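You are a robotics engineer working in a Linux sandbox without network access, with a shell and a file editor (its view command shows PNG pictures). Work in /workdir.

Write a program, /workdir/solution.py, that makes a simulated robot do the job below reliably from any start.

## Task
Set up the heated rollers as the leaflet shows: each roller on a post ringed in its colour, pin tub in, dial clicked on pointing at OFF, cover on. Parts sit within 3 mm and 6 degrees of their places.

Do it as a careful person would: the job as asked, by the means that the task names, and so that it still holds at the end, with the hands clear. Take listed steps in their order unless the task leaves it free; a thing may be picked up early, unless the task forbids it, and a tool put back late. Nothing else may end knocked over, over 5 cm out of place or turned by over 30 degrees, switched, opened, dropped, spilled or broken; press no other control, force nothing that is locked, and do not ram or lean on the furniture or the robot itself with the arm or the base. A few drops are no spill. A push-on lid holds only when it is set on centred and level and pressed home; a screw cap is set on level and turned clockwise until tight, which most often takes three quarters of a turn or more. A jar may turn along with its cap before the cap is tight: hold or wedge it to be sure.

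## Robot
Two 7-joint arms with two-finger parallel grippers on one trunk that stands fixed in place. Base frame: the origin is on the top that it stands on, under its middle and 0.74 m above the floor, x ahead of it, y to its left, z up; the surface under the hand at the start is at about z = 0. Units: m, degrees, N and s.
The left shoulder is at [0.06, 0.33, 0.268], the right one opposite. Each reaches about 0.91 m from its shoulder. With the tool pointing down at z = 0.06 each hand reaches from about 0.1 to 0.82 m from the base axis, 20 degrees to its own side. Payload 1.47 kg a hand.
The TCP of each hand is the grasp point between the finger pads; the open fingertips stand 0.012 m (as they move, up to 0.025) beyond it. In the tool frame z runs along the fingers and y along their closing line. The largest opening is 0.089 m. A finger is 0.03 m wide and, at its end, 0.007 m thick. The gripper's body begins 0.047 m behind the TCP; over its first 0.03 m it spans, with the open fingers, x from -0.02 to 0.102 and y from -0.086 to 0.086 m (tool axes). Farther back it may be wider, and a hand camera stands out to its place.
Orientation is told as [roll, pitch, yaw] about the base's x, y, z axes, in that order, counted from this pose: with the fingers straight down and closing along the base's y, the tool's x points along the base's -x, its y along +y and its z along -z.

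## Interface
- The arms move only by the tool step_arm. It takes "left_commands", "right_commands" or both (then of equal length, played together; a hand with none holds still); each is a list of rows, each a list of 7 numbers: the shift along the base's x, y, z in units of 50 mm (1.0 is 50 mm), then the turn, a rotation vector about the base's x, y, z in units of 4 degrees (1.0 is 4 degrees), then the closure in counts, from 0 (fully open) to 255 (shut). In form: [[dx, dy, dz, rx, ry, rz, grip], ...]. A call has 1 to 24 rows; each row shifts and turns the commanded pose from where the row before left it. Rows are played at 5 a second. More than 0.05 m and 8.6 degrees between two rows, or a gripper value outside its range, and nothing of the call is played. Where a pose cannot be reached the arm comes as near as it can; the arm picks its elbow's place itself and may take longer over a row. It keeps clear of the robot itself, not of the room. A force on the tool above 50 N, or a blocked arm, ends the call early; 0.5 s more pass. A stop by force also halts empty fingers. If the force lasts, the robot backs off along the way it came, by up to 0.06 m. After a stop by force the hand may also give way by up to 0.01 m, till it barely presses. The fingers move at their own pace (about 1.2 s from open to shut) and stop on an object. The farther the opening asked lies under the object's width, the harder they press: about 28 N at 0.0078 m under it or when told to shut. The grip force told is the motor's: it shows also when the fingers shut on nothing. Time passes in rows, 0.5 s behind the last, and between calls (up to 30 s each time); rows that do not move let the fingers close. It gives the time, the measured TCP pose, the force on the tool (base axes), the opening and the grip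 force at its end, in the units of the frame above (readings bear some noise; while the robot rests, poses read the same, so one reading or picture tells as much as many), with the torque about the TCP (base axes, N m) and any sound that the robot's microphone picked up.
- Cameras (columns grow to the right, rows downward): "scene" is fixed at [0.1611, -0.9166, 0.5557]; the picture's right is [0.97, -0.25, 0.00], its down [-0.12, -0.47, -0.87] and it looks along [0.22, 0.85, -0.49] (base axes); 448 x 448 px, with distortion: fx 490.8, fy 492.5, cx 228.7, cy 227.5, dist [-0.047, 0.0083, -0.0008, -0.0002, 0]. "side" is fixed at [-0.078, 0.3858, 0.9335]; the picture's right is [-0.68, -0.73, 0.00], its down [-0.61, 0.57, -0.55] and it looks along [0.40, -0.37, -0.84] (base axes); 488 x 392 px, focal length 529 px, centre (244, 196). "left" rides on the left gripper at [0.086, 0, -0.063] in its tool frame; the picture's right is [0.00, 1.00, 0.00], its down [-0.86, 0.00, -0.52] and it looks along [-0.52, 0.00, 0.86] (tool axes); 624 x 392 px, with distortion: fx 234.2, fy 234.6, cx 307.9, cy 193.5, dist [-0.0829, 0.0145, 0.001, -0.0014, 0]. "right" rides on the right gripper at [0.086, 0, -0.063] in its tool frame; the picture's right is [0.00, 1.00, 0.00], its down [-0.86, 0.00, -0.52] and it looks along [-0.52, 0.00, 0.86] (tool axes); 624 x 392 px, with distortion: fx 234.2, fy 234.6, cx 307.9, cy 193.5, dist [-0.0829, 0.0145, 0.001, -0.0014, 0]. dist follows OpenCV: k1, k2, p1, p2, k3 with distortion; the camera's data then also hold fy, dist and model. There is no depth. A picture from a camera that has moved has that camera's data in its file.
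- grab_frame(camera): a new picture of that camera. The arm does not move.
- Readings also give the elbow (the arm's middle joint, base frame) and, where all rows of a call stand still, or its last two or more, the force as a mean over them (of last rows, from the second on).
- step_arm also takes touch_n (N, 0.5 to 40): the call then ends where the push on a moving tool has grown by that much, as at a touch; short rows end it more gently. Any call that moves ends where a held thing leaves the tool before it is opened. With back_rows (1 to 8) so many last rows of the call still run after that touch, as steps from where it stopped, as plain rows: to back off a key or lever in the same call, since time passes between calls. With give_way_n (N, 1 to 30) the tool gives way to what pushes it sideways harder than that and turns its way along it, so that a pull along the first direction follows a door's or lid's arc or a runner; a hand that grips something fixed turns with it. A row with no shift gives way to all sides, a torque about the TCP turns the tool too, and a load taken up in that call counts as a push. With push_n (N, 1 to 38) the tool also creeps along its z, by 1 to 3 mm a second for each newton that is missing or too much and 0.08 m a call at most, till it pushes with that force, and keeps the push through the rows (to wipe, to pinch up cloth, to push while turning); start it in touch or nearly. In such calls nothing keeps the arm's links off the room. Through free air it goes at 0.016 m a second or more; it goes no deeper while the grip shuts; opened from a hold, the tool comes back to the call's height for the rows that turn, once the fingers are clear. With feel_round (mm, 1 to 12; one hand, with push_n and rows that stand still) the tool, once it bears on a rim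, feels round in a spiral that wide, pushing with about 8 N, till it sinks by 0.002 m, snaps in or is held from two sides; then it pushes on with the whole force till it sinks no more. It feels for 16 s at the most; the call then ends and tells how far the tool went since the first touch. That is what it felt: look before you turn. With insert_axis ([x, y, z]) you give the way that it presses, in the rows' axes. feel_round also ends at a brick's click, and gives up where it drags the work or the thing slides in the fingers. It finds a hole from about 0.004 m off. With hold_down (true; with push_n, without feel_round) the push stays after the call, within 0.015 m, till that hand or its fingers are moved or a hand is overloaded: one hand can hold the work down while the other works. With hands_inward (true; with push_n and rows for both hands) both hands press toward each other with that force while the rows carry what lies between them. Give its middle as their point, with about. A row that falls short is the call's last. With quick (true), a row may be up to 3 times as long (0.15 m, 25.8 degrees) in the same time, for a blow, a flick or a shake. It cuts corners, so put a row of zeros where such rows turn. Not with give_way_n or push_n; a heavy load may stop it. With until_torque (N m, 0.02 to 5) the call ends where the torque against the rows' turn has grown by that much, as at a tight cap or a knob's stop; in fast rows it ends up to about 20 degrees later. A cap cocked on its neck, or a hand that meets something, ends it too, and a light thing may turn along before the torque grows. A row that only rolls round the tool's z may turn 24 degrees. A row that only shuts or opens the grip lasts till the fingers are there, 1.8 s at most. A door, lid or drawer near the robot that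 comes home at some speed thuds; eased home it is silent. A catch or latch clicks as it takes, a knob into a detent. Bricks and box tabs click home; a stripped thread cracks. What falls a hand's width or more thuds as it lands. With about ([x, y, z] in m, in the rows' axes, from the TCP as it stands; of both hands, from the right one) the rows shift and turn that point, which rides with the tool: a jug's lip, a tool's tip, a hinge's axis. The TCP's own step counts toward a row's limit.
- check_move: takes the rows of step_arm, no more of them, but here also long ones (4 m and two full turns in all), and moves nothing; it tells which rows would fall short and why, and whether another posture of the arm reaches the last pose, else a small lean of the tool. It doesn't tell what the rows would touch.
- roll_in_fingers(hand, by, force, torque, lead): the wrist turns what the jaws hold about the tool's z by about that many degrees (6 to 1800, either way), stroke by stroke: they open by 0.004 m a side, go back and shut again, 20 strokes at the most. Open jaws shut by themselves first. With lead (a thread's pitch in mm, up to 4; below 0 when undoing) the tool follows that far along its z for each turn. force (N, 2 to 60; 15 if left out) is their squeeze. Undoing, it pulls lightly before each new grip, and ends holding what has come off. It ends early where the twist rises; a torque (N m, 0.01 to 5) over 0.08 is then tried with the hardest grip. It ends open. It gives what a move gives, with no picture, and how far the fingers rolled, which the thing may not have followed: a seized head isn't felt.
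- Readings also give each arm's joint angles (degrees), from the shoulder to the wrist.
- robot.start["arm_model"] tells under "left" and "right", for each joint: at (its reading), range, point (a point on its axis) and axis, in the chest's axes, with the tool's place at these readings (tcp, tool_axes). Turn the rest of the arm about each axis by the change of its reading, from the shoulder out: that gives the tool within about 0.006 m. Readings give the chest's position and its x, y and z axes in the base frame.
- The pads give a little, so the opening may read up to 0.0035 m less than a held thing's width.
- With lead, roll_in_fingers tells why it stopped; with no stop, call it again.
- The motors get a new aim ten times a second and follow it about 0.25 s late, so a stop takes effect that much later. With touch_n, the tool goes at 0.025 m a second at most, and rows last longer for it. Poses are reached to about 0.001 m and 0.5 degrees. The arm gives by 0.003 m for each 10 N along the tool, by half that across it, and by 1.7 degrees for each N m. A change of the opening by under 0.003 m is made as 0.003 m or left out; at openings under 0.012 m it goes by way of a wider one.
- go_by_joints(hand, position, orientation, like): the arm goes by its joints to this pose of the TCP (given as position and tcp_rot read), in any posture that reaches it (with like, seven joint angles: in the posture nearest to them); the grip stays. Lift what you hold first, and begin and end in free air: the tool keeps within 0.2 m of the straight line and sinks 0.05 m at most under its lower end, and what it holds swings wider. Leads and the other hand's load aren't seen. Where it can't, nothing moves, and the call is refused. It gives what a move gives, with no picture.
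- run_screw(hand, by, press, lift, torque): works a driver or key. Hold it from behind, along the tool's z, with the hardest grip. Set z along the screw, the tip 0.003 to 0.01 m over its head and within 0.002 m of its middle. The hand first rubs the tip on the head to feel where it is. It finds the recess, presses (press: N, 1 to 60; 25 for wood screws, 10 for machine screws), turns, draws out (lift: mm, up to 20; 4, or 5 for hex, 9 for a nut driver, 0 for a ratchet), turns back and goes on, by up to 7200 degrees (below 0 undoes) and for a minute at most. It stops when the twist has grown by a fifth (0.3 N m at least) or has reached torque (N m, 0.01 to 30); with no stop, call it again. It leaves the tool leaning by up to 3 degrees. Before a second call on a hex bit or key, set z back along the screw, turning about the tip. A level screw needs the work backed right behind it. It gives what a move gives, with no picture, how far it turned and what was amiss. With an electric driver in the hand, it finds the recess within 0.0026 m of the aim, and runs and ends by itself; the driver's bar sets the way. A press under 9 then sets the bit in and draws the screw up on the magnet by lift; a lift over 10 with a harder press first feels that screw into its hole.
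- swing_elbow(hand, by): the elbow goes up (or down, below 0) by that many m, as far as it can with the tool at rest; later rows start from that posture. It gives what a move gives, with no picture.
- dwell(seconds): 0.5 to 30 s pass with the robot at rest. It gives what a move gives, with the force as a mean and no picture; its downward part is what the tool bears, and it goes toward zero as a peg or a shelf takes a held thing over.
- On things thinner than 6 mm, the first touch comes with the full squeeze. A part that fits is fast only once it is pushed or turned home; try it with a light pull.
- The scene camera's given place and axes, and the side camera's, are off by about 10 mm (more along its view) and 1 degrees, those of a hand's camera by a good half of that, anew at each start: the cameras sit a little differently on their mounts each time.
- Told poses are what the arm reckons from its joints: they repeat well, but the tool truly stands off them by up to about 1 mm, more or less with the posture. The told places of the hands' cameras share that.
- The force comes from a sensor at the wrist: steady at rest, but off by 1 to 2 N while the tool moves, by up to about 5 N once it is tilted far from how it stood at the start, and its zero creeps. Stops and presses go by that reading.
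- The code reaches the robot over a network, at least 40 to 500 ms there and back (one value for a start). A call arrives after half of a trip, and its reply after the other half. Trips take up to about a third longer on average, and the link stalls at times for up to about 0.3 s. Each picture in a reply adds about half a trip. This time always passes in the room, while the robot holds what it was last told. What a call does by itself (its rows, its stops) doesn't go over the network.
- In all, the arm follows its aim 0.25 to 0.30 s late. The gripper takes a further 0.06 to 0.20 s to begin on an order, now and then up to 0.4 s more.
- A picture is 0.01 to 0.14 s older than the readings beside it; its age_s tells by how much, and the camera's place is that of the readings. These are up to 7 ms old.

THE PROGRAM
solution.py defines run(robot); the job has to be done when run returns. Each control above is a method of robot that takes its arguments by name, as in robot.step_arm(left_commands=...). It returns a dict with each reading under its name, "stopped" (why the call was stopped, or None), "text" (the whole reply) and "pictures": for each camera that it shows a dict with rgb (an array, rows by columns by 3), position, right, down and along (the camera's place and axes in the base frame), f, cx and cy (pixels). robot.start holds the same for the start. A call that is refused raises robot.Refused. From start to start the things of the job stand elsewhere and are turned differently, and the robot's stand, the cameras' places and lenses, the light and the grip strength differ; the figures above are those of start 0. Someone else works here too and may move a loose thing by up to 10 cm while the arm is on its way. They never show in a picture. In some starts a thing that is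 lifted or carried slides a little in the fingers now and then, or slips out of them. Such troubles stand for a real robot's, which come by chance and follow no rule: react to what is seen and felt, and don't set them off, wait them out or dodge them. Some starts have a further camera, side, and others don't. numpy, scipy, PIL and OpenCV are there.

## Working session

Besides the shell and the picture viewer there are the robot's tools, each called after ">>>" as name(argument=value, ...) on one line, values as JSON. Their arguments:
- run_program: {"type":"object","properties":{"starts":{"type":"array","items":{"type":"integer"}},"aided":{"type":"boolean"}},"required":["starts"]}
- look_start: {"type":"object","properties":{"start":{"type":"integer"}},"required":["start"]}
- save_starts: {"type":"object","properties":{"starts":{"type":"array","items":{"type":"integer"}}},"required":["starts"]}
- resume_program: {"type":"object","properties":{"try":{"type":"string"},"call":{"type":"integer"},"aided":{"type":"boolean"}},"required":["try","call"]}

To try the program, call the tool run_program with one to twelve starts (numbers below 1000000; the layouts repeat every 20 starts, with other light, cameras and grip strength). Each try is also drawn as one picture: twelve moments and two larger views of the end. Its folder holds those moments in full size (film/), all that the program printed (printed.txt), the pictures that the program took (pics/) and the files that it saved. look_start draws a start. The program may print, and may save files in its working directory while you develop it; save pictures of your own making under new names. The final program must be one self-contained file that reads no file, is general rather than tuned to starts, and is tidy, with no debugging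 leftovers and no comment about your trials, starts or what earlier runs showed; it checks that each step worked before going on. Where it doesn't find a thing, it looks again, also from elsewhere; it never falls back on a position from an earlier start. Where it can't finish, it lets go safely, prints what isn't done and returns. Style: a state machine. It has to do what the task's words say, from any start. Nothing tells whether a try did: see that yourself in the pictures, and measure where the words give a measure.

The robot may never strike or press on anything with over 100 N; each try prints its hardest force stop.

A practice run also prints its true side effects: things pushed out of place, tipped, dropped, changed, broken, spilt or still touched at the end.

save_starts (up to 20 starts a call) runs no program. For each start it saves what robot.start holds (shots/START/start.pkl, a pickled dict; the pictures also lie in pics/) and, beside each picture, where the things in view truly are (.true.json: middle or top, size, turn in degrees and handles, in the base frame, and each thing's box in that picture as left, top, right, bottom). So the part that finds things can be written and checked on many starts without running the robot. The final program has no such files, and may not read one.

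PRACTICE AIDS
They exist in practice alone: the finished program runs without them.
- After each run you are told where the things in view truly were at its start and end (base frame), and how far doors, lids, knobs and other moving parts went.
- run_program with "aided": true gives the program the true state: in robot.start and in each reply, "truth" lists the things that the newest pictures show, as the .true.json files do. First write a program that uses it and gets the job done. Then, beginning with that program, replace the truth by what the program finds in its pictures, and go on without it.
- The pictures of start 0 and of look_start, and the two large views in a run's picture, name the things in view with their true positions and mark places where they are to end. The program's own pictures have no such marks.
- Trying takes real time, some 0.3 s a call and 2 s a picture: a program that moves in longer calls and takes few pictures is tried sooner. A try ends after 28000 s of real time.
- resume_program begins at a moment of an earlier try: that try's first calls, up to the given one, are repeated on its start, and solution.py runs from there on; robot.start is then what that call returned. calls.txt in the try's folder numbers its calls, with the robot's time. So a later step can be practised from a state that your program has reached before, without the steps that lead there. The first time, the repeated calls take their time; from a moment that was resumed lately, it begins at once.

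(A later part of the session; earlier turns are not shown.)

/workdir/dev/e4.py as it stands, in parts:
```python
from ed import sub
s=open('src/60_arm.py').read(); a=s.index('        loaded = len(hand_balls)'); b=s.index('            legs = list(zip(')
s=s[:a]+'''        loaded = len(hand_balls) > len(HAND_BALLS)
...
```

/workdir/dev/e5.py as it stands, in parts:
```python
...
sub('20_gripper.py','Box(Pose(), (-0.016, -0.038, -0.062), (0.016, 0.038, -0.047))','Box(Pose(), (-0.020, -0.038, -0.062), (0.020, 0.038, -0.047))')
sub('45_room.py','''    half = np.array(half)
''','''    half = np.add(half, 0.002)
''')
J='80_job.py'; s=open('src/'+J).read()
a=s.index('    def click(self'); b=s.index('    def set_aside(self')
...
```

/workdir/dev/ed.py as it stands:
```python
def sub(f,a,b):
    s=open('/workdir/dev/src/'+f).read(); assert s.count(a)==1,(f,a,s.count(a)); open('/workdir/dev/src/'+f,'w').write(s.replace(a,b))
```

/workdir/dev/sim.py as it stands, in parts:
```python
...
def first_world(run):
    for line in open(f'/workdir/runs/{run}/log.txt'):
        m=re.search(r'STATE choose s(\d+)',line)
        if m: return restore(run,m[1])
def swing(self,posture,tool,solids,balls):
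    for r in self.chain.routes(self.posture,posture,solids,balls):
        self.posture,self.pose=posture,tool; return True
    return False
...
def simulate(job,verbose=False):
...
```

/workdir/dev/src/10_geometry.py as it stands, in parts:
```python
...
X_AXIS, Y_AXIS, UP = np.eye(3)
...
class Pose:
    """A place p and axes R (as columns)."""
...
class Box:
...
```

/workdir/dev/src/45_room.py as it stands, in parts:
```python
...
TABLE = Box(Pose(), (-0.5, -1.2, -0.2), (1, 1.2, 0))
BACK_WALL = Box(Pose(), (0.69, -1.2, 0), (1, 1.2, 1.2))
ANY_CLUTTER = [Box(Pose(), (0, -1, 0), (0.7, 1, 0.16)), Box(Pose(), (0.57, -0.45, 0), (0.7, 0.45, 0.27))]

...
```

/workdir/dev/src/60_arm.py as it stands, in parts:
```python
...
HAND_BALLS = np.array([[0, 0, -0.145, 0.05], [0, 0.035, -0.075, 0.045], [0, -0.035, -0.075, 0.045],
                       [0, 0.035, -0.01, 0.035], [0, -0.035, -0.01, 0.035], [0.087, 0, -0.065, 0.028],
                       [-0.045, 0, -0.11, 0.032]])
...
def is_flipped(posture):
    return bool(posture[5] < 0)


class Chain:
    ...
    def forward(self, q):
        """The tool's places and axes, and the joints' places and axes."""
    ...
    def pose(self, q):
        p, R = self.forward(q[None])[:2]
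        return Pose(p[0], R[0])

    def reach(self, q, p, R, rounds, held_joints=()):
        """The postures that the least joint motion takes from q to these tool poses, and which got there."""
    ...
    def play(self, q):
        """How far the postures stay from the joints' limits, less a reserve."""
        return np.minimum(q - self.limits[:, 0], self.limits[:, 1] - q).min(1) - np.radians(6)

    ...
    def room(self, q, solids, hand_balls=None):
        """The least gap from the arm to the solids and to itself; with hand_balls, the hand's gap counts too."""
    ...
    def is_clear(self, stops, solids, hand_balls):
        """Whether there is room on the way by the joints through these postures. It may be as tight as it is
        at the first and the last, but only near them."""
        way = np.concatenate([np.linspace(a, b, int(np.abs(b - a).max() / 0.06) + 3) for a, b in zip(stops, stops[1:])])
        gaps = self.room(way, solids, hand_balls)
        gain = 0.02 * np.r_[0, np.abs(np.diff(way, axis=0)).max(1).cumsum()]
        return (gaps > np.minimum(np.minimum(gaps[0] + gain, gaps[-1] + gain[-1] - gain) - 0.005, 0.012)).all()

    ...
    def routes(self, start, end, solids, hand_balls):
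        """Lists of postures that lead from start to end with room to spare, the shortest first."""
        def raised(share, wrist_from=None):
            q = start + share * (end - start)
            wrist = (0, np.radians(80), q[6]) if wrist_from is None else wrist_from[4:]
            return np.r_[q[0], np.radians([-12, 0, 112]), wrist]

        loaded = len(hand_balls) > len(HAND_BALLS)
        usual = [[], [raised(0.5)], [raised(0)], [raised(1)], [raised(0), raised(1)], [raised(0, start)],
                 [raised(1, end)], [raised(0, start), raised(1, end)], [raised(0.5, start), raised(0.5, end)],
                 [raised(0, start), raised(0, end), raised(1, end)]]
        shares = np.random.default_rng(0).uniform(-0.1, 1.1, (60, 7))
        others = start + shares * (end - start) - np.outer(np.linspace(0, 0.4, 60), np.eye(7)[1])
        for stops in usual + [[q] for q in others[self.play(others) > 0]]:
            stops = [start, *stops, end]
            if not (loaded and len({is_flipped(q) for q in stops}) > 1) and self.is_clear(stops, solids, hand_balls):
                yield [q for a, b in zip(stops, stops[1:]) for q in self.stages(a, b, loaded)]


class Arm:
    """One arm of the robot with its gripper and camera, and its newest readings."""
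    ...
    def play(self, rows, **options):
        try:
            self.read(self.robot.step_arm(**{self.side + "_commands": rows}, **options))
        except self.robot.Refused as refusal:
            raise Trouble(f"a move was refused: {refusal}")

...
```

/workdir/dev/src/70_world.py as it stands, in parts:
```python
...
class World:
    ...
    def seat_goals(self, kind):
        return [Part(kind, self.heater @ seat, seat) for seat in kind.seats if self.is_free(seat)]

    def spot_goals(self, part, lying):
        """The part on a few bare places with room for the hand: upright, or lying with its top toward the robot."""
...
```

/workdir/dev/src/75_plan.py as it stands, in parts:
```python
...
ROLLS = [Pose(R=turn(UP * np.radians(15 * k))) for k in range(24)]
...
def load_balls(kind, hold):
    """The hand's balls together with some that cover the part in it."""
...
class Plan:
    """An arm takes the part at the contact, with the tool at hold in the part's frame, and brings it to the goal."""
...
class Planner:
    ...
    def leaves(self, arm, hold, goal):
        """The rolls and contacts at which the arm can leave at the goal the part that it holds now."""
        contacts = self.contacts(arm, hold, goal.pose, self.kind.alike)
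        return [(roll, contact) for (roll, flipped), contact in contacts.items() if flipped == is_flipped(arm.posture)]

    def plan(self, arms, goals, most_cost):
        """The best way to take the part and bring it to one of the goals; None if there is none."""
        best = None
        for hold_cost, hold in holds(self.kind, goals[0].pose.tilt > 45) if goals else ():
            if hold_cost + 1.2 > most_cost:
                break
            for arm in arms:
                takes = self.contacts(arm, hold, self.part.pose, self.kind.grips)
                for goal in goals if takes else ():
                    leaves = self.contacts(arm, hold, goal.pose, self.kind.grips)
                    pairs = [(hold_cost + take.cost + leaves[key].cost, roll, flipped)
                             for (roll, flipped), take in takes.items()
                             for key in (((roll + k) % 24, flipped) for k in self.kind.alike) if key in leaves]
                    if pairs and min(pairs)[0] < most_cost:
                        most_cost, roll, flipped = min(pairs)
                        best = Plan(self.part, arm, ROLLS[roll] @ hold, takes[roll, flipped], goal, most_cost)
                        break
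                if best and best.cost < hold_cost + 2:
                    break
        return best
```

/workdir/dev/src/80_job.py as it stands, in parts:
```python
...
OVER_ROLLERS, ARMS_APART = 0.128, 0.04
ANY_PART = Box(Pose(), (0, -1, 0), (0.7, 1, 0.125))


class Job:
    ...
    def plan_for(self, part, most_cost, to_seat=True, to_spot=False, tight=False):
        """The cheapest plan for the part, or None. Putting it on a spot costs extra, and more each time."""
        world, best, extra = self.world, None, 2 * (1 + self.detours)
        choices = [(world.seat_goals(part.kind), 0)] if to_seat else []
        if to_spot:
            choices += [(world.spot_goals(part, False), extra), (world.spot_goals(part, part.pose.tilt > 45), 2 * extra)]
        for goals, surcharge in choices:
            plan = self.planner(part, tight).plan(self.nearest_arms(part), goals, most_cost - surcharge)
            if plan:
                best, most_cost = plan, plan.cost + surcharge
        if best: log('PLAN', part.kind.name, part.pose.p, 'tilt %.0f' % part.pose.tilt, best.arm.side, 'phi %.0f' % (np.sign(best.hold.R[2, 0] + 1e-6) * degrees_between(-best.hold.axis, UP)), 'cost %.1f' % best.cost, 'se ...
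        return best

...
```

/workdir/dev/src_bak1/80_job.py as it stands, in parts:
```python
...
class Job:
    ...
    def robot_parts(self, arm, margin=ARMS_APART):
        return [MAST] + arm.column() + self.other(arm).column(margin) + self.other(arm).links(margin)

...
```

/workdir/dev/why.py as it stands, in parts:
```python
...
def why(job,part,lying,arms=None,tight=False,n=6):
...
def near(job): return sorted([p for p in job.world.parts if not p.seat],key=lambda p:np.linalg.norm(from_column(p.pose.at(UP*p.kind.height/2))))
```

```bash
cd /workdir/dev && python - <<'E'
from ed import sub
sub('60_arm.py','''        loaded = len(hand_balls) > len(HAND_BALLS)
        usual = [[], [raised(0.5)], [raised(0)], [raised(1)], [raised(0), raised(1)], [raised(0, start)],
''','''        loaded = len(hand_balls) > len(HAND_BALLS)
        p, R = self.forward(np.array([start, end]))[:2]
        over_start, over_end = self.reach(np.array([start, end]), p + 0.08 * UP, R, 6)[0]
        usual = [[], [over_start], [over_end], [over_start, over_end],
                 [raised(0.5)], [raised(0)], [raised(1)], [raised(0), raised(1)], [raised(0, start)],
''')
sub('60_arm.py','''        for stops in usual + [[q] for q in others[self.play(others) > 0]]:
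            stops = [start, *stops, end]
            if not (loaded and len({is_flipped(q) for q in stops}) > 1) and self.is_clear(stops, solids, hand_balls):
''','''        for between in usual + [[q] for q in others] + [[over_start, *between, over_end] for between in usual[4:]]:
            stops = [start, *between, end]
            if (all(self.play(q[None]) > 0 for q in between) and not (loaded and len(set(map(is_flipped, stops))) > 1)
                    and self.is_clear(stops, solids, hand_balls)):
''')
E
export OMP_NUM_THREADS=1; (python sim.py 020_start111 020_start105 > o1.txt &  python sim.py 020_start118 020_start107 > o2.txt; wait); cat o1.txt o2.txt
```

```text
020_start111
  13 plans 27s oracle 0
    9 purple [0.2181 0.2898 0.016 ] tilt 90 left phi -120 cost 3.0 (array([0.424, 0.24 , 0.024]), 90) [ 9. -22. -1. 145. 3. 87. 5.]
    10 purple [0.424 0.24 0.024] tilt 90 right phi 60 cost 4.2 seat [ 67. 29. 4. 90. -37. 56. -90.]
    11 teal [0.3545 0.1236 0.0125] tilt 90 left phi 90 cost 1.1 (array([0.424 , 0.18 , 0.0205]), 90) [ 40. -13. -0. 139. 0. 55. -53.]
    12 teal [0.424 0.18 0.0205] tilt 90 right phi 60 cost 4.6 seat [ 64. 18. 5. 106. -39. 51. -88.]
    13 SHUN
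    14 TROUBLE there is no way to carry the teal
020_start105
  16 plans 46s oracle 0
    9 pink [0.2217 0.3191 0.019 ] tilt 90 left phi -105 cost 9.3 (array([0.424, 0.24 , 0.027]), 90) [ 28. -5. -5. 135. 165. -67. -165.]
    10 pink [0.424 0.24 0.027] tilt 90 right phi 60 cost 4.1 seat [ 66. 30. 4. 89. -37. 56. -91.]
    11 purple [0.4568 0.1159 0.0159] tilt 90 left phi 90 cost 1.7 (array([0.424, 0.15 , 0.024]), 90) [ 26. 6. -0. 117. 0. 57. 26.]
    12 purple [0.424 0.15 0.024] tilt 90 right phi 60 cost 4.3 seat [ 61. 13. 5. 113. -40. 48. -88.]
    13 SHUN
020_start118
  11 plans 28s oracle 0
    9 purple [0.2191 0.2865 0.016 ] tilt 90 left phi -120 cost 3.0 (array([0.424, 0.3 , 0.024]), 90) [ 8. -23. -2. 146. 5. 87. 10.]
    10 purple [0.424 0.3 0.024] tilt 90 right phi 75 cost 6.1 seat [ 68. 46. 1. 60. -16. 70. -106.]
    11 SHUN
    12 TROUBLE there is no way to carry the purple
020_start107
  14 plans 59s oracle 86
    12 dial [ 0.2605 -0.364 0.008 ] tilt 0 right phi 15 cost 5.6 seat [ 38. -50. -39. 154. -25. 86. -160.]
```

```bash
cd /workdir/dev && cat > t37.py <<'E'
from sim import *
import sim,off
def swing2(self,posture,tool,solids,balls):
    ok=swing(self,posture,tool,solids,balls)
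    if not ok:
        a,b=self.posture,posture
        print('fail',self.side,np.degrees(a).round(),np.degrees(b).round(),self.pose.p,tool.p,len(balls))
        way=np.linspace(a,b,25); c=self.chain
        print(' all',(c.room(way,solids,balls)*1000).round())
        print(' self',(c.room(way,[],balls)*1000).round())
        for i,s in enumerate(solids):
            g=c.room(way,[s],balls)
            if g.min()<0.013 and g.min()<c.room(way,[],balls).min(): print('  ',i,type(s).__name__,s.pose.p,s.half,(g*1000).round())
    return ok
Arm.swing=swing2
simulate(first_world(sys.argv[1]))
E
export OMP_NUM_THREADS=1; (python t37.py 020_start111 > o1.txt &  python t37.py 020_start118 > o2.txt; wait); cat o1.txt o2.txt
```

```text
fail right [ 64.  18.   5. 106. -39.  51. -88.] [122. -36.   2. 163. -46.  93. 137.] [0.3596 0.18   0.1879] [ 0.1385 -0.1188  0.2194] 10
 all [ 26.  29.  33.  31.  20.   7.  -6. -18. -27. -33. -36. -36. -33. -27. -19. -33. -46. -52. -46. -33. -18.  -3.  13.  26.  25.]
 self [65. 65. 65. 65. 65. 65. 65. 65. 65. 65. 65. 65. 65. 65. 65. 65. 65. 65. 65. 65. 65. 65. 65. 65. 65.]
   1 Cylinder [-0.055  0.     0.31 ] [0.03   0.1978] [ 65.  65.  65.  65.  65.  65.  65.  65.  65.  63.  46.  32.  19.   3. -16. -33. -46. -52. -46. -33. -18.  -3.  13.  28.  43.]
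   2 Cylinder [-0.05  0.    0.7 ] [0.11 0.2 ] [ 65.  56.  45.  32.  21.   7.  -6. -18. -27. -33. -36. -36. -33. -27. -19. -13. -11.  -6.   2.  13.  24.  36.  45.  55.  65.]
   7 Cylinder [0.0599 0.3298 0.255 ] [0.133 0.085] [65. 55. 45. 31. 20. 13.  9.  8. 10. 15. 22. 32. 44. 57. 65. 65. 65. 65. 65. 65. 65. 65. 65. 65. 65.]
  13 plans 29s oracle 0
    9 purple [0.2181 0.2898 0.016 ] tilt 90 left phi -120 cost 3.0 (array([0.424, 0.24 , 0.024]), 90) [ 9. -22. -1. 145. 3. 87. 5.]
    10 purple [0.424 0.24 0.024] tilt 90 right phi 60 cost 4.2 seat [ 67. 29. 4. 90. -37. 56. -90.]
    11 teal [0.3545 0.1236 0.0125] tilt 90 left phi 90 cost 1.1 (array([0.424 , 0.18 , 0.0205]), 90) [ 40. -13. -0. 139. 0. 55. -53.]
    12 teal [0.424 0.18 0.0205] tilt 90 right phi 60 cost 4.6 seat [ 64. 18. 5. 106. -39. 51. -88.]
    13 SHUN
    14 TROUBLE there is no way to carry the teal
fail right [  68.   46.    1.   60.  -16.   70. -106.] [ 40.  38.  70. 117. -76. 126. 152.] [0.3584 0.3    0.1862] [0.2232 0.0562 0.2206] 10
 all [ 25.   8.  -7. -19. -29. -37. -43. -48. -50. -52. -55. -58. -61. -69. -73. -75. -74. -69. -62. -53. -42. -29. -16.  -2.  12.]
 self [65. 65. 65. 65. 65. 65. 65. 65. 65. 65. 65. 65. 65. 65. 65. 65. 65. 65. 65. 65. 65. 65. 65. 65. 65.]
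   7 Cylinder [0.0601 0.3299 0.255 ] [0.133 0.085] [ 39.  31.  25.  21.  20.  15.   3.  -8. -19. -31. -42. -52. -61. -69. -73. -75. -74. -69. -62. -53. -42. -29. -16.  -2.  12.]
   8 Cylinder [-0.0017  0.2794  0.441 ] [0.095 0.095] [ 65.  65.  65.  65.  65.  65.  65.  65.  65.  59.  48.  38.  28.  19.  10.   3.  -4.  -9. -12. -12. -10.  -6.   1.   9.  20.]
   28 Box [0.35   0.     0.0625] [0.35   1.     0.0625] [ 25.   8.  -7. -19. -29. -37. -43. -48. -50. -52. -55. -58. -59. -59. -58. -54. -49. -42. -33. -22. -17. -11.  -3.   7.  21.]
   41 Cylinder [ 0.2293 -0.0085  0.076 ] [0.012 0.026] [65. 65. 65. 65. 65. 65. 65. 65. 65. 65. 65. 60. 46. 34. 25. 18. 14. 12. 11. 13. 16. 23. 32. 44. 59.]
   45 Cylinder [0.2375 0.0506 0.076 ] [0.009 0.026] [65. 65. 65. 65. 65. 65. 65. 65. 65. 46. 26.  9. -5. -9. -8. -7. -2.  2.  7.  9. 11. 14. 21. 30. 44.]
   48 Cylinder [0.3101 0.0822 0.076 ] [0.006 0.026] [65. 65. 65. 65. 65. 65. 53. 31. 13.  5.  9. 21. 22. 22. 28. 35. 40. 46. 50. 51. 56. 64. 65. 65. 65.]
   49 Cylinder [0.258  0.1027 0.076 ] [0.006 0.026] [ 65.  65.  65.  65.  65.  62.  47.  34.  23.   5.  -8. -18. -20. -18.  -8.  -1.  -2.  -1.   2.  10.  20.  34.  51.  57.  61.]
   51 Cylinder [ 0.2293 -0.0085  0.084 ] [0.019 0.034] [65. 65. 65. 65. 65. 65. 65. 65. 65. 65. 65. 53. 38. 26. 16.  9.  4.  0. -2. -2.  1.  6. 15. 27. 42.]
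   56 Cylinder [0.3101 0.0822 0.084 ] [0.0125 0.034 ] [65. 65. 65. 65. 65. 65. 46. 24.  6. -2.  2. 14.  8.  7. 12. 22. 30. 35. 40. 40. 42. 49. 60. 61. 62.]
  11 plans 30s oracle 0
    9 purple [0.2191 0.2865 0.016 ] tilt 90 left phi -120 cost 3.0 (array([0.424, 0.3 , 0.024]), 90) [ 8. -23. -2. 146. 5. 87. 10.]
    10 purple [0.424 0.3 0.024] tilt 90 right phi 75 cost 6.1 seat [ 68. 46. 1. 60. -16. 70. -106.]
    11 SHUN
    12 TROUBLE there is no way to carry the purple
```

```bash
cd /workdir/dev && python - <<'E'
from ed import sub
sub('80_job.py','''ANY_PART = Box(Pose(), (0, -1, 0), (0.7, 1, 0.125))
''','')
sub('45_room.py','''ANY_CLUTTER = [''','''ANY_PART = Box(Pose(), (0, -1, 0), (0.7, 1, 0.125))
ANY_CLUTTER = [''')
sub('75_plan.py','''                    pairs = [(hold_cost + take.cost + leaves[key].cost, roll, flipped)
                             for (roll, flipped), take in takes.items()
                             for key in (((roll + k) % 24, flipped) for k in self.kind.alike) if key in leaves]
                    if pairs and min(pairs)[0] < most_cost:
                        most_cost, roll, flipped = min(pairs)
                        best = Plan(self.part, arm, ROLLS[roll] @ hold, takes[roll, flipped], goal, most_cost)
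                        break
''','''                    plan = self.join(arm, hold, hold_cost, takes, leaves, goal, most_cost)
                    if plan:
                        best, most_cost = plan, plan.cost
                        break
''')
sub('75_plan.py','''    def plan(self, arms, goals, most_cost):
''','''    def join(self, arm, hold, hold_cost, takes, leaves, goal, most_cost):
        """The cheapest plan of a take and a leave that fit each other and have an open way between them, or None."""
        pairs = [(hold_cost + take.cost + leave.cost, roll, take, leave)
                 for (roll, flipped), take in takes.items() for (end_roll, end_flipped), leave in leaves.items()
                 if flipped == end_flipped and (end_roll - roll) % 24 in self.kind.alike]
        solids = self.solids + self.robot_parts[arm] + [TABLE, ANY_PART]
        for cost, roll, take, leave in sorted(pairs, key=lambda pair: pair[0])[:3]:
            balls = load_balls(self.kind, ROLLS[roll] @ hold)
            if cost < most_cost and any(arm.chain.routes(take.posture, leave.posture, solids, balls)):
                return Plan(self.part, arm, ROLLS[roll] @ hold, take, goal, cost)
        return None

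    def plan(self, arms, goals, most_cost):
''')
sub('80_job.py','''        """The cheapest plan for the part, or None. Putting it on a spot costs extra, and more each time."""
        world, best, extra = self.world, None, 2 * (1 + self.detours)
        choices = [(world.seat_goals(part.kind), 0)] if to_seat else []
        if to_spot:
            choices += [(world.spot_goals(part, False), extra), (world.spot_goals(part, part.pose.tilt > 45), 2 * extra)]
''','''        """The cheapest plan for the part, or None. A stop on a spot costs extra, and more each time unless it stands
        the part up."""
        world, best, extra, lying = self.world, None, 2 * (1 + self.detours), part.pose.tilt > 45
        choices = [(world.seat_goals(part.kind), 0)] if to_seat else []
        if to_spot:
            choices.append((world.spot_goals(part, False), 2 if lying else extra))
        if to_spot and lying:
            choices.append((world.spot_goals(part, True), 2 * extra))
''')
E
grep -n "alike\|grips" src/50_parts.py; cat > t38.py <<'E'
from why import *
from sim import first_world
job=first_world('020_start102')
p=near(job)[0]; print(p.kind.name,p.pose.p,p.pose.axis,p.pose.tilt)
for f in job.world.furnishings: print(f.pose.p,f.half,np.degrees(np.arctan2(f.pose.R[1,0],f.pose.R[0,0])))
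for q in job.world.parts: print(q.kind.name,q.pose.p,q.pose.axis)
why(job,p,True,[job.arms[1]],True)
E
export OMP_NUM_THREADS=1; (python sim.py 020_start111 020_start118 020_start105 > o1.txt &  python t38.py > o2.txt; wait); cat o1.txt o2.txt
```

```text
13:    grips, alike = range(24), range(24)
153:    alike, yaws = [0], np.radians(np.arange(0, 360, 15))
205:    grips, alike = [0, 12], [0, 12]
020_start111
  17 plans 41s oracle 0
    9 purple [0.2181 0.2898 0.016 ] tilt 90 left phi -120 cost 3.0 (array([0.424, 0.24 , 0.024]), 90) [ 9. -22. -1. 145. 3. 87. 5.]
    10 purple [0.424 0.24 0.024] tilt 90 right phi 60 cost 4.2 seat [ 67. 29. 4. 90. -37. 56. -90.]
    11 teal [0.3545 0.1236 0.0125] tilt 90 left phi 90 cost 1.1 (array([0.424 , 0.18 , 0.0205]), 90) [ 40. -13. -0. 139. 0. 55. -53.]
    12 teal [0.424 0.18 0.0205] tilt 90 right phi 75 cost 3.5 (array([0.39 , 0.18 , 0.008]), 0) [ 62. 21. 3. 100. -18. 55. -106.]
    15 dial [ 0.2544 -0.3668 0.0079] tilt 0 right phi 15 cost 6.8 seat [ -46. -24. 10. 149. -157. -55. 85.]
020_start118
  16 plans 41s oracle 0
    9 purple [0.2191 0.2865 0.016 ] tilt 90 left phi -120 cost 3.0 (array([0.424, 0.3 , 0.024]), 90) [ 8. -23. -2. 146. 5. 87. 10.]
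    10 purple [0.424 0.3 0.024] tilt 90 right phi 75 cost 4.5 (array([0.39 , 0.3 , 0.008]), 0) [ 68. 46. 1. 60. -16. 70. -106.]
    12 teal [0.3069 0.2222 0.0125] tilt 90 left phi -90 cost 5.7 seat [ 34. -31. -0. 153. 0. 58. 127.]
020_start105
  16 plans 48s oracle 0
    9 pink [0.2217 0.3191 0.019 ] tilt 90 left phi -105 cost 9.3 (array([0.424, 0.24 , 0.027]), 90) [ 28. -5. -5. 135. 165. -67. -165.]
    10 pink [0.424 0.24 0.027] tilt 90 right phi 60 cost 4.1 seat [ 66. 30. 4. 89. -37. 56. -91.]
    11 purple [0.4568 0.1159 0.0159] tilt 90 left phi 90 cost 1.7 (array([0.424, 0.15 , 0.024]), 90) [ 26. 6. -0. 117. 0. 57. 26.]
    12 purple [0.424 0.15 0.024] tilt 90 right phi -30 cost 4.3 seat [ 74. 17. 2. 118. -77. 60. 127.]
pink roller [0.2211 0.3848 0.0189] [-0.9503  0.3113 -0.0004] 90.02007432055063
[ 0.6047 -0.1176  0.1275] [0.1485 0.21   0.01  ] -0.307435013432001
[ 0.6629 -0.1179  0.0601] [0.065 0.21  0.06 ] -0.30792786276969764
[0.3654 0.5225 0.0452] [0.147 0.117 0.045] -0.05615933762714605
[0.3654 0.5225 0.0802] [0.117 0.087 0.08 ] -0.05615933762714605
[ 0.3647 -0.6237  0.025 ] [0.152 0.082 0.025] -0.1102717205575893
[ 0.3647 -0.6237  0.045 ] [0.122 0.052 0.045] -0.1102717205575893
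pink roller [0.4225 0.3487 0.008 ] [-0.      0.0002  1.    ]
pink roller [0.3583 0.1898 0.008 ] [0.0001 0.0002 1.    ]
pink roller [0.2211 0.3848 0.0189] [-0.9503  0.3113 -0.0004]
purple roller [0.2945 0.3278 0.0079] [-0.      0.0004  1.    ]
purple roller [0.219  0.1459 0.0159] [-0.9985 -0.0555 -0.0003]
purple roller [0.4375 0.2818 0.008 ] [-0.      0.0003  1.    ]
purple roller [0.4225 0.1506 0.008 ] [-0.0001  0.0006  1.    ]
teal roller [0.3254 0.2608 0.008 ] [-0.0001  0.0005  1.    ]
teal roller [0.4225 0.2168 0.008 ] [0.0001 0.0004 1.    ]
teal roller [0.3713 0.1368 0.008 ] [-0.0001  0.0003  1.    ]
teal roller [0.3191 0.381  0.0065] [0.0071 0.1914 0.9815]
pin tub [ 0.2335 -0.28    0.008 ] [-0.0001  0.0001  1.    ]
dial [ 0.2584 -0.42    0.008 ] [0. 0. 1.]
cover [ 0.3927 -0.3957  0.008 ] [-0.0003 -0.0003  1.    ]
left 0
   -150 {'floor': 12}   -135 {'floor': 12}   -120 {'floor': 10, 'things': 8}   -105 {'floor': 8, 'things': 10}   -90 {'robot': 2, 'way': 3, 'things': 9, 'floor': 4}   -75 {'floor': 8, 'robot': 5, 'things': 4, 'way': 1}   -60 {'floor': 10, 'robot': 6, 'way': 1, 'things': 1}   -45 {'floor': 10, 'robot': 2}   -30 {'floor': 10, 'robot': 2}   -15 {'floor': 6}   0 {'floor': 12}   15 {'floor': 6}   30 {'floor': 12}   45 {'floor': 12}   60 {'floor': 10, 'robot': 6, 'way': 1, 'things': 1}   75 {'robot': 5, 'floor': 8, 'things': 4, 'way': 1}   90 {'way': 2, 'things': 10, 'robot': 2, 'floor': 4}   105 {'things': 9, 'floor': 8, 'robot': 1}   120 {'floor': 10, 'things': 8}   135 {'floor': 10, 'things': 2}   150 {'floor': 10, 'things': 2}   165 {'floor': 6}   180 {'floor': 12}
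```

>>> look_start(start=2)

```text
clock: 0.0
left_position: [0.3975, 0.4302, 0.3336]
left_tcp_rot: [-0.1, 0.0, 0.0]
left_contact_force: [0.0, 0.0, 0.0]
left_wrist_torque: [0.0, 0.0, 0.0]
left_gripper_width: 0.0888
left_grasp_force: 0.1
left_joint angles: [-52.2, -28.5, 27.3, 123.0, 12.8, 83.0, 150.6]
left_elbow: [0.0191, 0.237, 0.5481]
right_position: [0.4627, 0.0023, 0.2755]
right_tcp_rot: [0.0, 0.0, 0.0]
right_contact_force: [0.0, 0.0, 0.0]
right_wrist_torque: [0.0, 0.0, 0.0]
right_gripper_width: 0.0888
right_grasp_force: 0.0
right_joint angles: [31.0, 8.8, 9.3, 98.5, -1.5, 72.8, -139.4]
right_elbow: [0.138, -0.273, 0.5501]
chest position: [-0.0001, -0.0002, 0.2681]
chest axes: [[1.0, -0.0004, 0.0], [0.0004, 1.0, 0.0], [0.0, 0.0, 1.0]]
pictures: runs/021_start2/pics/000_scene.png, runs/021_start2/pics/000_right.png, runs/021_start2/pics/000_left.png, runs/021_start2/pics/000_side.png
```

View /workdir/runs/021_start2/pics/000_left.png

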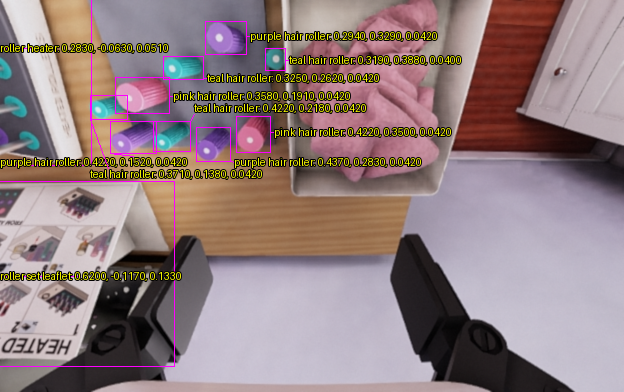

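View /workdir/runs/021_start2/pics/000_side.png

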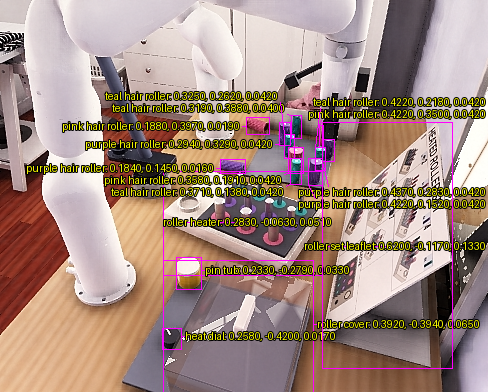

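```bash
cd /workdir/dev && cat src/50_parts.py src/40_heater.py
```

```text
# ---------------------------------------------------------------- the parts

# A part's frame lies in the middle of its underside, with z toward its top and x toward its mark, if it has one.
RING = circle(8)
NEARBY = grid(span(0.012, 0.0015), span(0.012, 0.0015), *[[0]] * 4)
WORK_LOW, WORK_HIGH = np.array([0.03, -0.68]), np.array([0.68, 0.68])


class Kind:
    """A round part: its size, the colour channel that shows it, and where it belongs on the heater."""

    # In steps of 15 degrees about its axis: where it can be gripped, and which turns leave it looking the same.
    grips, alike = range(24), range(24)
    yaws, grip_low = [0], 0

    # How far a slide between the pads is searched for: across the fingers, along them, and in degrees.
    slides = 0.009, 0.009, 18

    def __init__(self, name, radius, height, channel, seats):
        self.name, self.radius, self.height, self.channel, self.seats = name, radius, height, channel, seats
        self.width = 2 * radius
        levels = np.linspace(0.004, height - 0.004, 5)
        self.core = np.concatenate([RING[k % 2::2] * radius * 0.6 + UP * z for k, z in enumerate(levels)])

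    def solids(self, pose):
        return [Cylinder(pose, self.radius, 0, self.height)]

    def outlines(self, eye):
        return cylinder_outlines(eye, self.radius, 0, self.height, self.channel)

    def seat_outlines(self, eye):
        """The outlines that still stand out once the part is on the heater."""
        return self.outlines(eye)

    def held_outlines(self, eye):
        """The outlines as they show from close by, between the fingers."""
        return self.outlines(eye)

    def doubt(self, view, points):
        """How far what the view shows at these points is neither for nor against this part being there."""
        return np.maximum(0, view.read("roller", points) - view.read(self.channel, points)) * 0.85

    def ways_up(self, pose):
        """The poses in which the part fills about the same space."""
        return [pose, pose @ Pose(UP * self.height, turn(X_AXIS * np.pi))]

    def end_patches(self, view, pose, solids, inner, outer):
        """For each end that the view shows well: 1 for the top or -1 for the underside, a weight, and
        the points of two circles on it."""
        eye = view.eye().p
        for sign, z in ((1, self.height), (-1, 0)):
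            middle = pose.at(UP * z)
            facing = sign * pose.axis @ unit(eye - middle)
            pixels_per_mm = facing * view.focal[0] * 0.001 / np.linalg.norm(eye - middle)
            circles = pose.at([circle(24) * inner + UP * z, circle(24) * outer + UP * z])
            if pixels_per_mm > 0.25 and view.sees(circles.reshape(-1, 3), solids).mean() > 0.9:
                yield sign, pixels_per_mm, circles

    def top_pattern(self, chart, views, level):
        """The chart terms that show such a part standing on this level, if its colour alone won't do."""
        return []

    def confirm(self, pose, views, solids):
        return presence(self, pose.at(self.core), views, solids)[0].mean() > 0.7

    def find_mark(self, pose, views, solids):
        """The pose turned about its axis so that x points at the part's mark; None if no mark is seen.
        A part without a mark gets its y level."""
        return pose @ Pose(R=turn(UP * np.arctan2(pose.R[2, 1], pose.R[2, 0])))


class Roller(Kind):
    DOT_RADIUS = 0.004

    def __init__(self, colour, radius):
        seats = [Pose(place + UP * PLATE_TOP) for other, place in POSTS if other == colour]
        super().__init__(colour + " roller", radius, 0.068, colour, seats)
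        self.mouth = POST_TOP - PLATE_TOP

    def outlines(self, eye, low=0):
        dot = [disc_outline(UP * self.height, self.DOT_RADIUS, "white", 8)] if eye[2] > self.height + 0.04 else []
        return cylinder_outlines(eye, self.radius, low, self.height, self.channel, (low == 0, True)) + dot

    def seat_outlines(self, eye):
        return self.outlines(eye, 0.035)

    def held_outlines(self, eye):
        dot = [disc_outline(UP * self.height, self.DOT_RADIUS, "colour", 16)] if eye[2] > self.height + 0.02 else []
        return (cylinder_outlines(eye, self.radius, 0, self.height, "colour", bevel=0.0005)[:2] + dot
                + cylinder_outlines(eye, self.radius - 0.0003, 0.004, self.height - 0.004, self.channel, (False, False))
                + end_outlines(eye, self.radius - 0.0007, self.height, 1) + end_outlines(eye, self.radius - 0.0003, 0, -1))

    def top_evidence(self, pose, views, solids):
        """Above 0 if the closed end, with its white dot, is where the pose has the top."""
        evidence = 0
        for view in views:
            for sign, weight, circles in self.end_patches(view, pose, solids, 0.0015, 0.008):
                dot, rest = np.median(view.read("white", circles), axis=1)
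                evidence += sign * weight * np.clip((dot - rest - 0.08) / 0.08, -1, 1)
        return evidence


class Tub(Kind):
    BODY_RADIUS, LID_LOW = 0.023, 0.042

    def __init__(self):
        super().__init__("pin tub", 0.024, 0.050, "yellow", [Pose(WELL + UP * BODY_TOP, turn(-UP * np.pi / 2))])
        self.mouth = WELL_TOP - BODY_TOP

    def outlines(self, eye):
        return (cylinder_outlines(eye, self.BODY_RADIUS, 0, self.LID_LOW, "yellow", (True, False))
                + cylinder_outlines(eye, self.radius, self.LID_LOW, self.height, "white"))

    def seat_outlines(self, eye):
        return cylinder_outlines(eye, self.radius, self.LID_LOW, self.height, "white", (True, False))[:1]

    def held_outlines(self, eye):
        return (cylinder_outlines(eye, self.BODY_RADIUS, 0, self.LID_LOW, "colour", (True, False))
                + cylinder_outlines(eye, self.radius, self.LID_LOW, self.height, "colour")[:2]
                + end_outlines(eye, self.radius - 0.001, self.height, 1))

    def doubt(self, view, points):
        return view.read("pale", points) * 0.95

    def top_pattern(self, chart, views, level):
        white = chart.lay(views, level + self.height, "white")
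        yellow = chart.lay(views, level + 0.01, "yellow", best=True)
        return [(white, np.r_[RING * 0.008, circle(16) * 0.019], 1), (white, circle(24) * 0.036, -1),
                (yellow, circle(16) * 0.018, 0.3)]

    def confirm(self, pose, views, solids):
        wall = np.concatenate([circle(24) * self.BODY_RADIUS + UP * z for z in (0.016, 0.026, 0.036)])
        for view in views:
            near = pose.at(wall[wall @ unit(pose.local(view.eye().p) * (1, 1, 0)) > 0.5 * self.BODY_RADIUS])
            if (view.read("yellow", near) * view.sees(near, solids)).sum() > 6:
                return True
        return False

    def top_evidence(self, pose, views, solids):
        """Above 0 if the white lid is where the pose has the top."""
        evidence = 0
        for view in views:
            outward = unit(pose.local(view.eye().p) * (1, 1, 0)) * self.BODY_RADIUS
            bands = pose.at([outward + UP * 0.004, outward + UP * (self.height - 0.004)])
            if view.sees(bands, solids).all():
                evidence += 0.5 * (view.read("yellow", bands) @ (1, -1))
            for sign, weight, circles in self.end_patches(view, pose, solids, 0.005, 0.015):
                evidence += sign * weight * (1 - 2 * view.read("yellow", circles).mean())
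        return evidence


class Dial(Kind):
    alike, yaws = [0], np.radians(np.arange(0, 360, 15))
    slides = 0.008, 0.005, 0
    POINTER = np.outer(np.linspace(0.006, 0.014, 5), X_AXIS)

    def __init__(self):
        pointing = turn_between(X_AXIS, OFF_DIRECTION)
        super().__init__("dial", 0.017, 0.018, "black", [Pose(SPINDLE + UP * BODY_TOP, pointing)])
        self.mouth = SPINDLE_TOP - BODY_TOP

    def outlines(self, eye):
        return cylinder_outlines(eye, self.radius - 0.0003, 0, self.height, "dark")

    def top_pattern(self, chart, views, level):
        dark, spark = chart.lay(views, level + self.height / 2, "dark"), chart.lay(views, level + self.height, "spark")
        blank = np.array([point for point in np.r_[RING * 0.006, circle(16) * 0.012] if point[0] < 0.002 or abs(point[1]) > 0.006])
        return [(dark, blank, 0.5), (dark, circle(24) * 0.028, -0.5), (spark, self.POINTER, 1), (spark, blank, -3),
                (spark, circle(24) * 0.022, -3)]

    def confirm(self, pose, views, solids):
        return presence(self, pose.at(self.core), views, solids)[0].mean() > 0.55 and self.top_evidence(pose, views, solids) > 0

    def top_evidence(self, pose, views, solids):
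        """Above 0 if the white pointer is on the end where the pose has the top."""
        evidence = 0
        for view in views:
            for sign, weight, circles in self.end_patches(view, pose, solids, 0.008, 0.012):
                white = view.read("white", circles).mean(0)
                evidence += sign * weight * np.clip((white.max() - np.median(white) - 0.08) / 0.08, -1, 1)
        return evidence

    def find_mark(self, pose, views, solids):
        face = grid(*[np.arange(-0.0156, 0.0157, 0.0004)] * 2, [self.height])
        face = face[np.hypot(face[:, 0], face[:, 1]) < 0.0145]
        lines = []
        for view in views:
            distance = np.linalg.norm(view.eye().p - pose.p)
            if pose.axis @ (view.eye().p - pose.p) > 0.35 * distance and view.sees(pose.at(face), solids).mean() > 0.8:
                white = view.read("white", pose.at(face))
                white -= np.median(white)
                weights = ramp(white, 0.35 * white.max(), 0.7 * white.max())
                weights *= np.linalg.norm(face - face[white.argmax()], axis=1) < 0.013
                if white.max() > 0.12:
                    sizes, axes = np.linalg.eigh(np.cov(face[:, :2].T, aweights=weights))
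                    line = axes[:, 1] * np.sign(axes[:, 1] @ (weights @ face[:, :2]))
                    lines += [line / distance ** 3] * int(sizes[1] > 3 * sizes[0])
        if not lines:
            return None
        x, y = np.sum(lines, 0)
        return pose @ Pose(R=turn(UP * np.arctan2(y, x)))


class Cover(Kind):
    grips, alike = [0, 12], [0, 12]
    yaws, grip_low = np.radians(np.arange(0, 180, 6)), 0.085
    slides = 0.009, 0, 0
    HALF, ROOF = np.array([0.120, 0.095]), 0.085
    HANDLE_LOW, HANDLE_HIGH = np.array([-0.0345, -0.0087, 0.085]), np.array([0.0345, 0.0087, 0.1125])

    def __init__(self):
        super().__init__("cover", 0.0088, 0.113, "pale", [Pose(PLATE_MIDDLE + UP * BODY_TOP)])
        self.mouth = PLATE_TOP - BODY_TOP
        self.core = grid(np.linspace(-0.028, 0.028, 7), (-0.003, 0.003), (0.093, 0.106))

    def solids(self, pose):
        return [Box(pose, np.r_[-self.HALF, 0], np.r_[self.HALF, self.ROOF]),
                Box(pose, self.HANDLE_LOW, self.HANDLE_HIGH)]

    def outlines(self, eye):
        return box_outlines(eye, self.HANDLE_LOW, self.HANDLE_HIGH, "white")

    def doubt(self, view, points):
        return np.zeros(points.shape[:-1])

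    def top_pattern(self, chart, views, level):
        white = chart.lay(views, level + 0.104, "white")
        return [(white, self.core, 1), (white, border(self.HANDLE_HIGH[:2], 0.016), -1)]

    def ways_up(self, pose):
        return [pose]

    def top_evidence(self, pose, views, solids):
        return 9.0

    def find_mark(self, pose, views, solids):
        return pose


ROLLERS = [Roller("pink", 0.019), Roller("purple", 0.016), Roller("teal", 0.0125)]
TUB, DIAL, COVER = Tub(), Dial(), Cover()
STEPS = [ROLLERS, [TUB], [DIAL], [COVER]]
KINDS = list(chain(*STEPS))


def presence(kind, points, views, solids):
    """How far the views agree that the points lie within such a part, and how many views tell."""
    votes, voices = np.zeros((2, len(points)))
    for view in views:
        seen = view.sees(points, solids)
        votes += seen * view.read(kind.channel, points)
        voices += seen * (1 - kind.doubt(view, points))
    return votes / np.maximum(voices, 0.5), voices


def fit_part(kind, pose, views, solids, shift=0.006, lean=0.2, reaches=(6, 4, 2.5, 2)):
    return Fit(pose, kind.outlines, views, [shift] * 3 + [lean] * 3, solids, reaches)


def rested(kind, pose, degrees=1, metres=0.001):
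    """The pose made to stand or lie exactly on the table or a board, or None if it is too far from that."""
    tilt = 90 * round(pose.tilt / 90)
    middle = pose.at(UP * kind.height / 2)
    half = kind.radius if tilt == 90 else kind.height / 2
    height = half + BOARD_TOP * (middle[2] - half > BOARD_TOP / 2)
    if abs(tilt - pose.tilt) > degrees or abs(height - middle[2]) > metres:
        return None
    axis = unit(pose.axis * (1 - UP if tilt == 90 else UP))
    return Pose(np.r_[middle[:2], height], turn_between(pose.axis, axis) @ pose.R) @ Pose(-UP * kind.height / 2)


def refit_part(kind, pose, views, solids):
    """Fit a part whose height and tilt are known; one that rests flat is kept so."""
    flat = rested(kind, pose)
    spread = [0.003, 0.003, 1e-4, 1e-3, 1e-3, 0.05] if flat else [0.001] * 3 + [0.03] * 3
    pose = search(flat or pose, kind.outlines, views, NEARBY, solids)
    return Fit(pose, kind.outlines, views, spread, solids, (5, 3, 2, 2))


def settle(kind, pose, views, solids):
    """The fit of a part near this rough pose; it rests flat unless the views speak against that."""
    free = fit_part(kind, pose, views, solids, reaches=(5, 4, 3, 3, 2, 2))
    flat = rested(kind, free.pose, 22, 0.007)
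    if not flat:
        return free
    slight = np.linalg.norm(flat.axis - free.pose.axis) * (kind.height - kind.grip_low) < 0.0025
    flat = refit_part(kind, flat, views, solids)
    return flat if flat.support > free.support - (0.25 if slight else 0.05) else free


def propose_anyhow(kind, views, solids, blocked):
    """Yields likely poses of a round part, from the space that the views agree to be filled by its colour.
    The caller may add solids to blocked meanwhile."""
    cell, shape = 0.006, (108, 228, 24)
    points = grid(*[np.arange(n) for n in shape]) * cell + np.r_[WORK_LOW, cell / 2]
    coarse = points.reshape(shape + (3,))[1::3, 1::3, 1::3]
    share, voices = presence(kind, coarse.reshape(-1, 3), views, ())
    likely = binary_dilation(((share > 0.3) & (share * voices > 0.7)).reshape(coarse.shape[:3]), np.ones((3, 3, 3)))
    index = np.flatnonzero(np.kron(likely, np.ones((3, 3, 3), bool)))
    index = index[distances(solids, points[index]) > 0]
    share, voices = presence(kind, points[index], views, solids)
    filled = np.zeros(len(points))
    filled[index] = np.minimum(share, 1) * ramp(share * voices, 0.7, 1.5)
    index = index[filled[index] > 0.6]

    tilts = [np.eye(3)] + [turn(axis * np.radians(tilt)) for tilt in (20, 40, 60, 75, 90) for axis in circle(tilt // 4 + 2)]
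    middle = UP * kind.height / 2
    offsets = np.round((kind.core - middle) @ np.transpose(tilts, (0, 2, 1)) / cell).astype(int)
    cells = np.stack(np.unravel_index(index, shape), 1)[:, None, None] + offsets
    scores = filled[np.ravel_multi_index(cells.T, shape, mode="clip")].T.mean(2)
    axis_z = np.array(tilts)[:, 2, 2]
    lowest = points[index, 2:] - axis_z * kind.height / 2 - np.sqrt(1 - axis_z ** 2) * kind.radius
    scores -= 2 * np.clip(lowest, 0, 0.06) + 0.03 * (axis_z < 1) + (lowest < -0.005)
    best = scores.max(1, initial=0)
    for _ in range(len(kind.seats) + 8):
        best[distances(blocked, points[index]) < 0.6 * min(kind.radius, kind.height / 2)] = 0
        if best.max(initial=0) < 0.55:
            return
        i = best.argmax()
        best[np.linalg.norm(points[index] - points[index[i]], axis=1) < 0.012] = 0
        yield Pose(points[index[i]], tilts[scores[i].argmax()]) @ Pose(-middle)


def propose_standing(kind, views, solids, heater):
    """Yields likely poses of a part that stands on the table, a board or the heater, from the look of its top."""
    chart = Chart(0.003, WORK_LOW - 0.05, WORK_HIGH + 0.05)
    off_wall = chart.outside([BACK_WALL], 0, kind.solids(Pose())[0].half.min())
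    proposals = []
    for level, ground in ((BOARD_TOP * 0.7, off_wall), (BODY_TOP + 0.002, 1 - chart.outside(heater_solids(heater), 0))):
        terms = kind.top_pattern(chart, views, level)
        if terms:
            allowed = ground * chart.outside(solids, level + 0.013) * chart.well_seen(views, level + kind.height)
            proposals += [(score, pose.shifted(UP * level))
                          for score, pose in islice(chart.matches(terms, kind.yaws, allowed), 6) if score > 0.12]
    yield from (pose for _, pose in sorted(proposals, key=lambda proposal: -proposal[0]))


def find_parts(kind, count, views, heater, solids, others):
    """Up to count poses of such parts. solids may hide them; others are the solids of the parts already known."""
    found, blocked = [], list(others)
    proposals = propose_standing(kind, views, solids, heater)
    if kind is not COVER:
        proposals = chain(proposals, propose_anyhow(kind, views, solids, blocked))
    for pose in proposals:
        around = solids + blocked
        pose = search(pose, kind.outlines, views, NEARBY, around)
        pose = fit_part(kind, pose, views, around, 0.003, 0.05, (5, 4, 3)).pose
        fit = max((settle(kind, way, views, around) for way in kind.ways_up(pose)),
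                  key=lambda fit: np.tanh(kind.top_evidence(fit.pose, views, around)) + 4 * fit.support)
        if (fit.support > 0.45 and (fit.hits >= 8).sum() >= 2 and kind.confirm(fit.pose, views, solids)
                and distances(blocked + [TABLE], fit.pose.at(kind.core)).min() > 0):
            found.append((fit.support, kind.find_mark(fit.pose, views, around) or fit.pose))
            blocked += kind.solids(fit.pose)
            if sum(support > 0.6 for support, _ in found) == count:
                break
    return [pose for _, pose in sorted(found, key=lambda find: -find[0])[:count]]


# ---------------------------------------------------------------- the heater

TABLE_LOW, TABLE_HIGH = np.array([-0.02, -0.9]), np.array([0.72, 0.9])
BOARD_TOP = 0.008

# The heater's frame lies on the table under its middle: x toward the controls, y toward the pink row.
BODY_HALF, BODY_TOP = np.array([0.1675, 0.1025]), 0.042
PLATE_MIDDLE, PLATE_HALF, PLATE_TOP = np.array([-0.0425, 0, 0]), np.array([0.115, 0.090]), 0.050
POST_TOP, POST_CHAMFER = 0.102, 0.0025
POST_RADIUS = {"pink": 0.012, "purple": 0.009, "teal": 0.006}
RING_RADIUS = {"pink": 0.022, "purple": 0.019, "teal": 0.0155}
POSTS = ([("pink", PLATE_MIDDLE + (0.070 * k, 0.056, 0)) for k in (-1, 0, 1)]
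         + [("purple", PLATE_MIDDLE + (0.056 * k, -0.002, 0)) for k in (-1.5, -0.5, 0.5, 1.5)]
         + [("teal", PLATE_MIDDLE + (0.056 * k, -0.058, 0)) for k in (-1.5, -0.5, 0.5, 1.5)])
WELL, WELL_RADIUS, WELL_TOP = np.array([0.123, 0.052, 0]), 0.028, 0.054
SPINDLE, SPINDLE_TOP = np.array([0.123, -0.050, 0]), 0.052
OFF_DIRECTION = Y_AXIS


def heater_solids(pose):
    solids = [Box(pose, np.r_[-BODY_HALF, 0], np.r_[BODY_HALF, BODY_TOP]),
              Box(pose @ Pose(PLATE_MIDDLE), np.r_[-PLATE_HALF, BODY_TOP], np.r_[PLATE_HALF, PLATE_TOP]),
              Cylinder(pose @ Pose(WELL), WELL_RADIUS, BODY_TOP, WELL_TOP),
              Cylinder(pose @ Pose(SPINDLE), 0.003, BODY_TOP, SPINDLE_TOP)]
    return solids + post_solids(pose)


def post_solids(pose, top=POST_TOP):
    return [Cylinder(pose @ Pose(place), POST_RADIUS[colour], PLATE_TOP, top) for colour, place in POSTS]


def heater_outlines(eye):
    outlines = []
    for colour, place in POSTS:
        outlines.append(disc_outline(place + UP * PLATE_TOP, RING_RADIUS[colour], colour))
        tip = disc_outline(place + UP * (POST_TOP - POST_CHAMFER), POST_RADIUS[colour], "white", 16)
        far = tip.outward @ (eye - place) < 0
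        outlines.append(Outline(tip.points[far], tip.tangents[far], tip.outward[far], "white"))
    for i, sign in grid((0, 1), (-1, 1)):
        outward, half = np.eye(3)[i] * sign, np.eye(3)[1 - i] * PLATE_HALF[1 - i]
        middle = PLATE_MIDDLE + outward * PLATE_HALF[i]
        middle = middle + UP * (BODY_TOP if (eye - middle) @ outward > 0 else PLATE_TOP - 0.001)
        outlines.append(line_outline(middle - half, middle + half, outward, "dark", 24))
    return outlines


class Chart:
    """A grid over the table on which views are laid out at some height."""

    def __init__(self, cell, low=TABLE_LOW, high=TABLE_HIGH):
        self.cell, self.low = cell, np.array(low, float)
        axes = [np.arange(a, b, cell) for a, b in zip(low, high)]
        self.shape = tuple(len(axis) for axis in axes)
        self.xy = grid(*axes)

    def lay(self, views, z, channel, best=False):
        """A channel's mean over the views that show each cell at height z, or its highest value."""
        points = np.c_[self.xy, np.full(len(self.xy), z)]
        seen = np.array([view.sees(points) for view in views])
        values = np.array([view.read(channel, points) for view in views]) * seen
        chart = values.max(0) if best else values.sum(0) / np.maximum(seen.sum(0), 1)
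        return chart.reshape(self.shape).astype(np.float32)

    def well_seen(self, views, z):
        points = np.c_[self.xy, np.full(len(self.xy), z)]
        seen = np.uint8(np.sum([view.sees(points) for view in views], 0) >= 2).reshape(self.shape)
        width = int(0.1 / self.cell)
        return cv2.erode(seen, np.ones((width, width), np.uint8), borderValue=0)

    def outside(self, solids, z, margin=0.004):
        points = np.c_[self.xy, np.full(len(self.xy), z)]
        return (distances(solids, points) > margin).reshape(self.shape).astype(np.float32)

    def read(self, chart, points):
        return sample(chart, ((points[..., :2] - self.low) / self.cell)[..., ::-1])

    def matches(self, terms, yaws, allowed=1):
        """Yields scores and flat poses for a pattern, the best first.
        terms are (chart, points in the thing's frame, weight)."""
        scores = np.zeros((len(yaws),) + self.shape, np.float32)
        for score, yaw in zip(scores, yaws):
            for chart, points, weight in terms:
                cells = np.round(points @ turn(UP * yaw).T / self.cell).astype(int)[:, :2]
                half = np.abs(cells).max()
                kernel = np.zeros((2 * half + 1, 2 * half + 1), np.float32)
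                np.add.at(kernel, tuple((cells + half).T), weight / len(cells))
                score += cv2.filter2D(chart, -1, kernel, borderType=cv2.BORDER_CONSTANT)
        best, best_yaw = (scores.max(0) * allowed).ravel(), scores.argmax(0).ravel()
        while True:
            i = best.argmax()
            yield float(best[i]), Pose.flat(*self.xy[i], yaws[best_yaw[i]])
            best[np.linalg.norm(self.xy - self.xy[i], axis=1) < 0.025] = 0

    def match(self, terms, yaws):
        return next(self.matches(terms, yaws))


def spot_heater(views):
    """The heater's rough pose from the pattern of its rings, or None."""
    chart = Chart(0.004)
    terms = []
    for colour, radius in RING_RADIUS.items():
        seen = chart.lay(views, PLATE_TOP, colour)
        rings = [place + circle(8) * radius * 0.7 for other, place in POSTS if other == colour]
        terms.append((cv2.GaussianBlur(seen, (0, 0), 0.8), np.concatenate(rings), 1 / 3))
    score, pose = chart.match(terms, np.radians(np.arange(0, 360, 3)))
    return pose if score > 0.3 else None


def fit_heater(pose, views, spread, solids=(), reaches=(6, 4, 2.5, 2)):
    return Fit(pose, heater_outlines, views, spread, post_solids(pose, POST_TOP - 0.006) + list(solids), reaches)


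def calibrate(camera, views, pose):
    """Find how the camera sits on its mount from its views of the heater. Gives the heater's fit."""
    spread = np.r_[0.03, 0.03, 0.0003, 0.001, 0.001, 0.2, [0.006] * 3, [0.012] * 3] / 6
    state = np.r_[np.zeros(6), camera.correction]
    posts = post_solids(pose, POST_TOP - 0.006)
    for reach in (14, 10, 7, 4, 2.5, 2):
        now = pose.nudged(state[:6])
        camera.correction = state[6:]
        edges = [Edges(view, now, heater_outlines(now.local(view.eye().p)), reach, posts) for view in views]
        state = solve_robust(
            lambda x: np.concatenate([e.misfit(pose.nudged(x[:6]), e.view.eye(x[6:])) for e in edges]),
            state, lambda x: x / spread, 0.6 * reach)
        posts = post_solids(pose.nudged(state[:6]), POST_TOP - 0.006)
    camera.correction, camera.calibrated = state[6:], True
    return fit_heater(pose.nudged(state[:6]), views, [1e-4] * 6, reaches=(2,))
```

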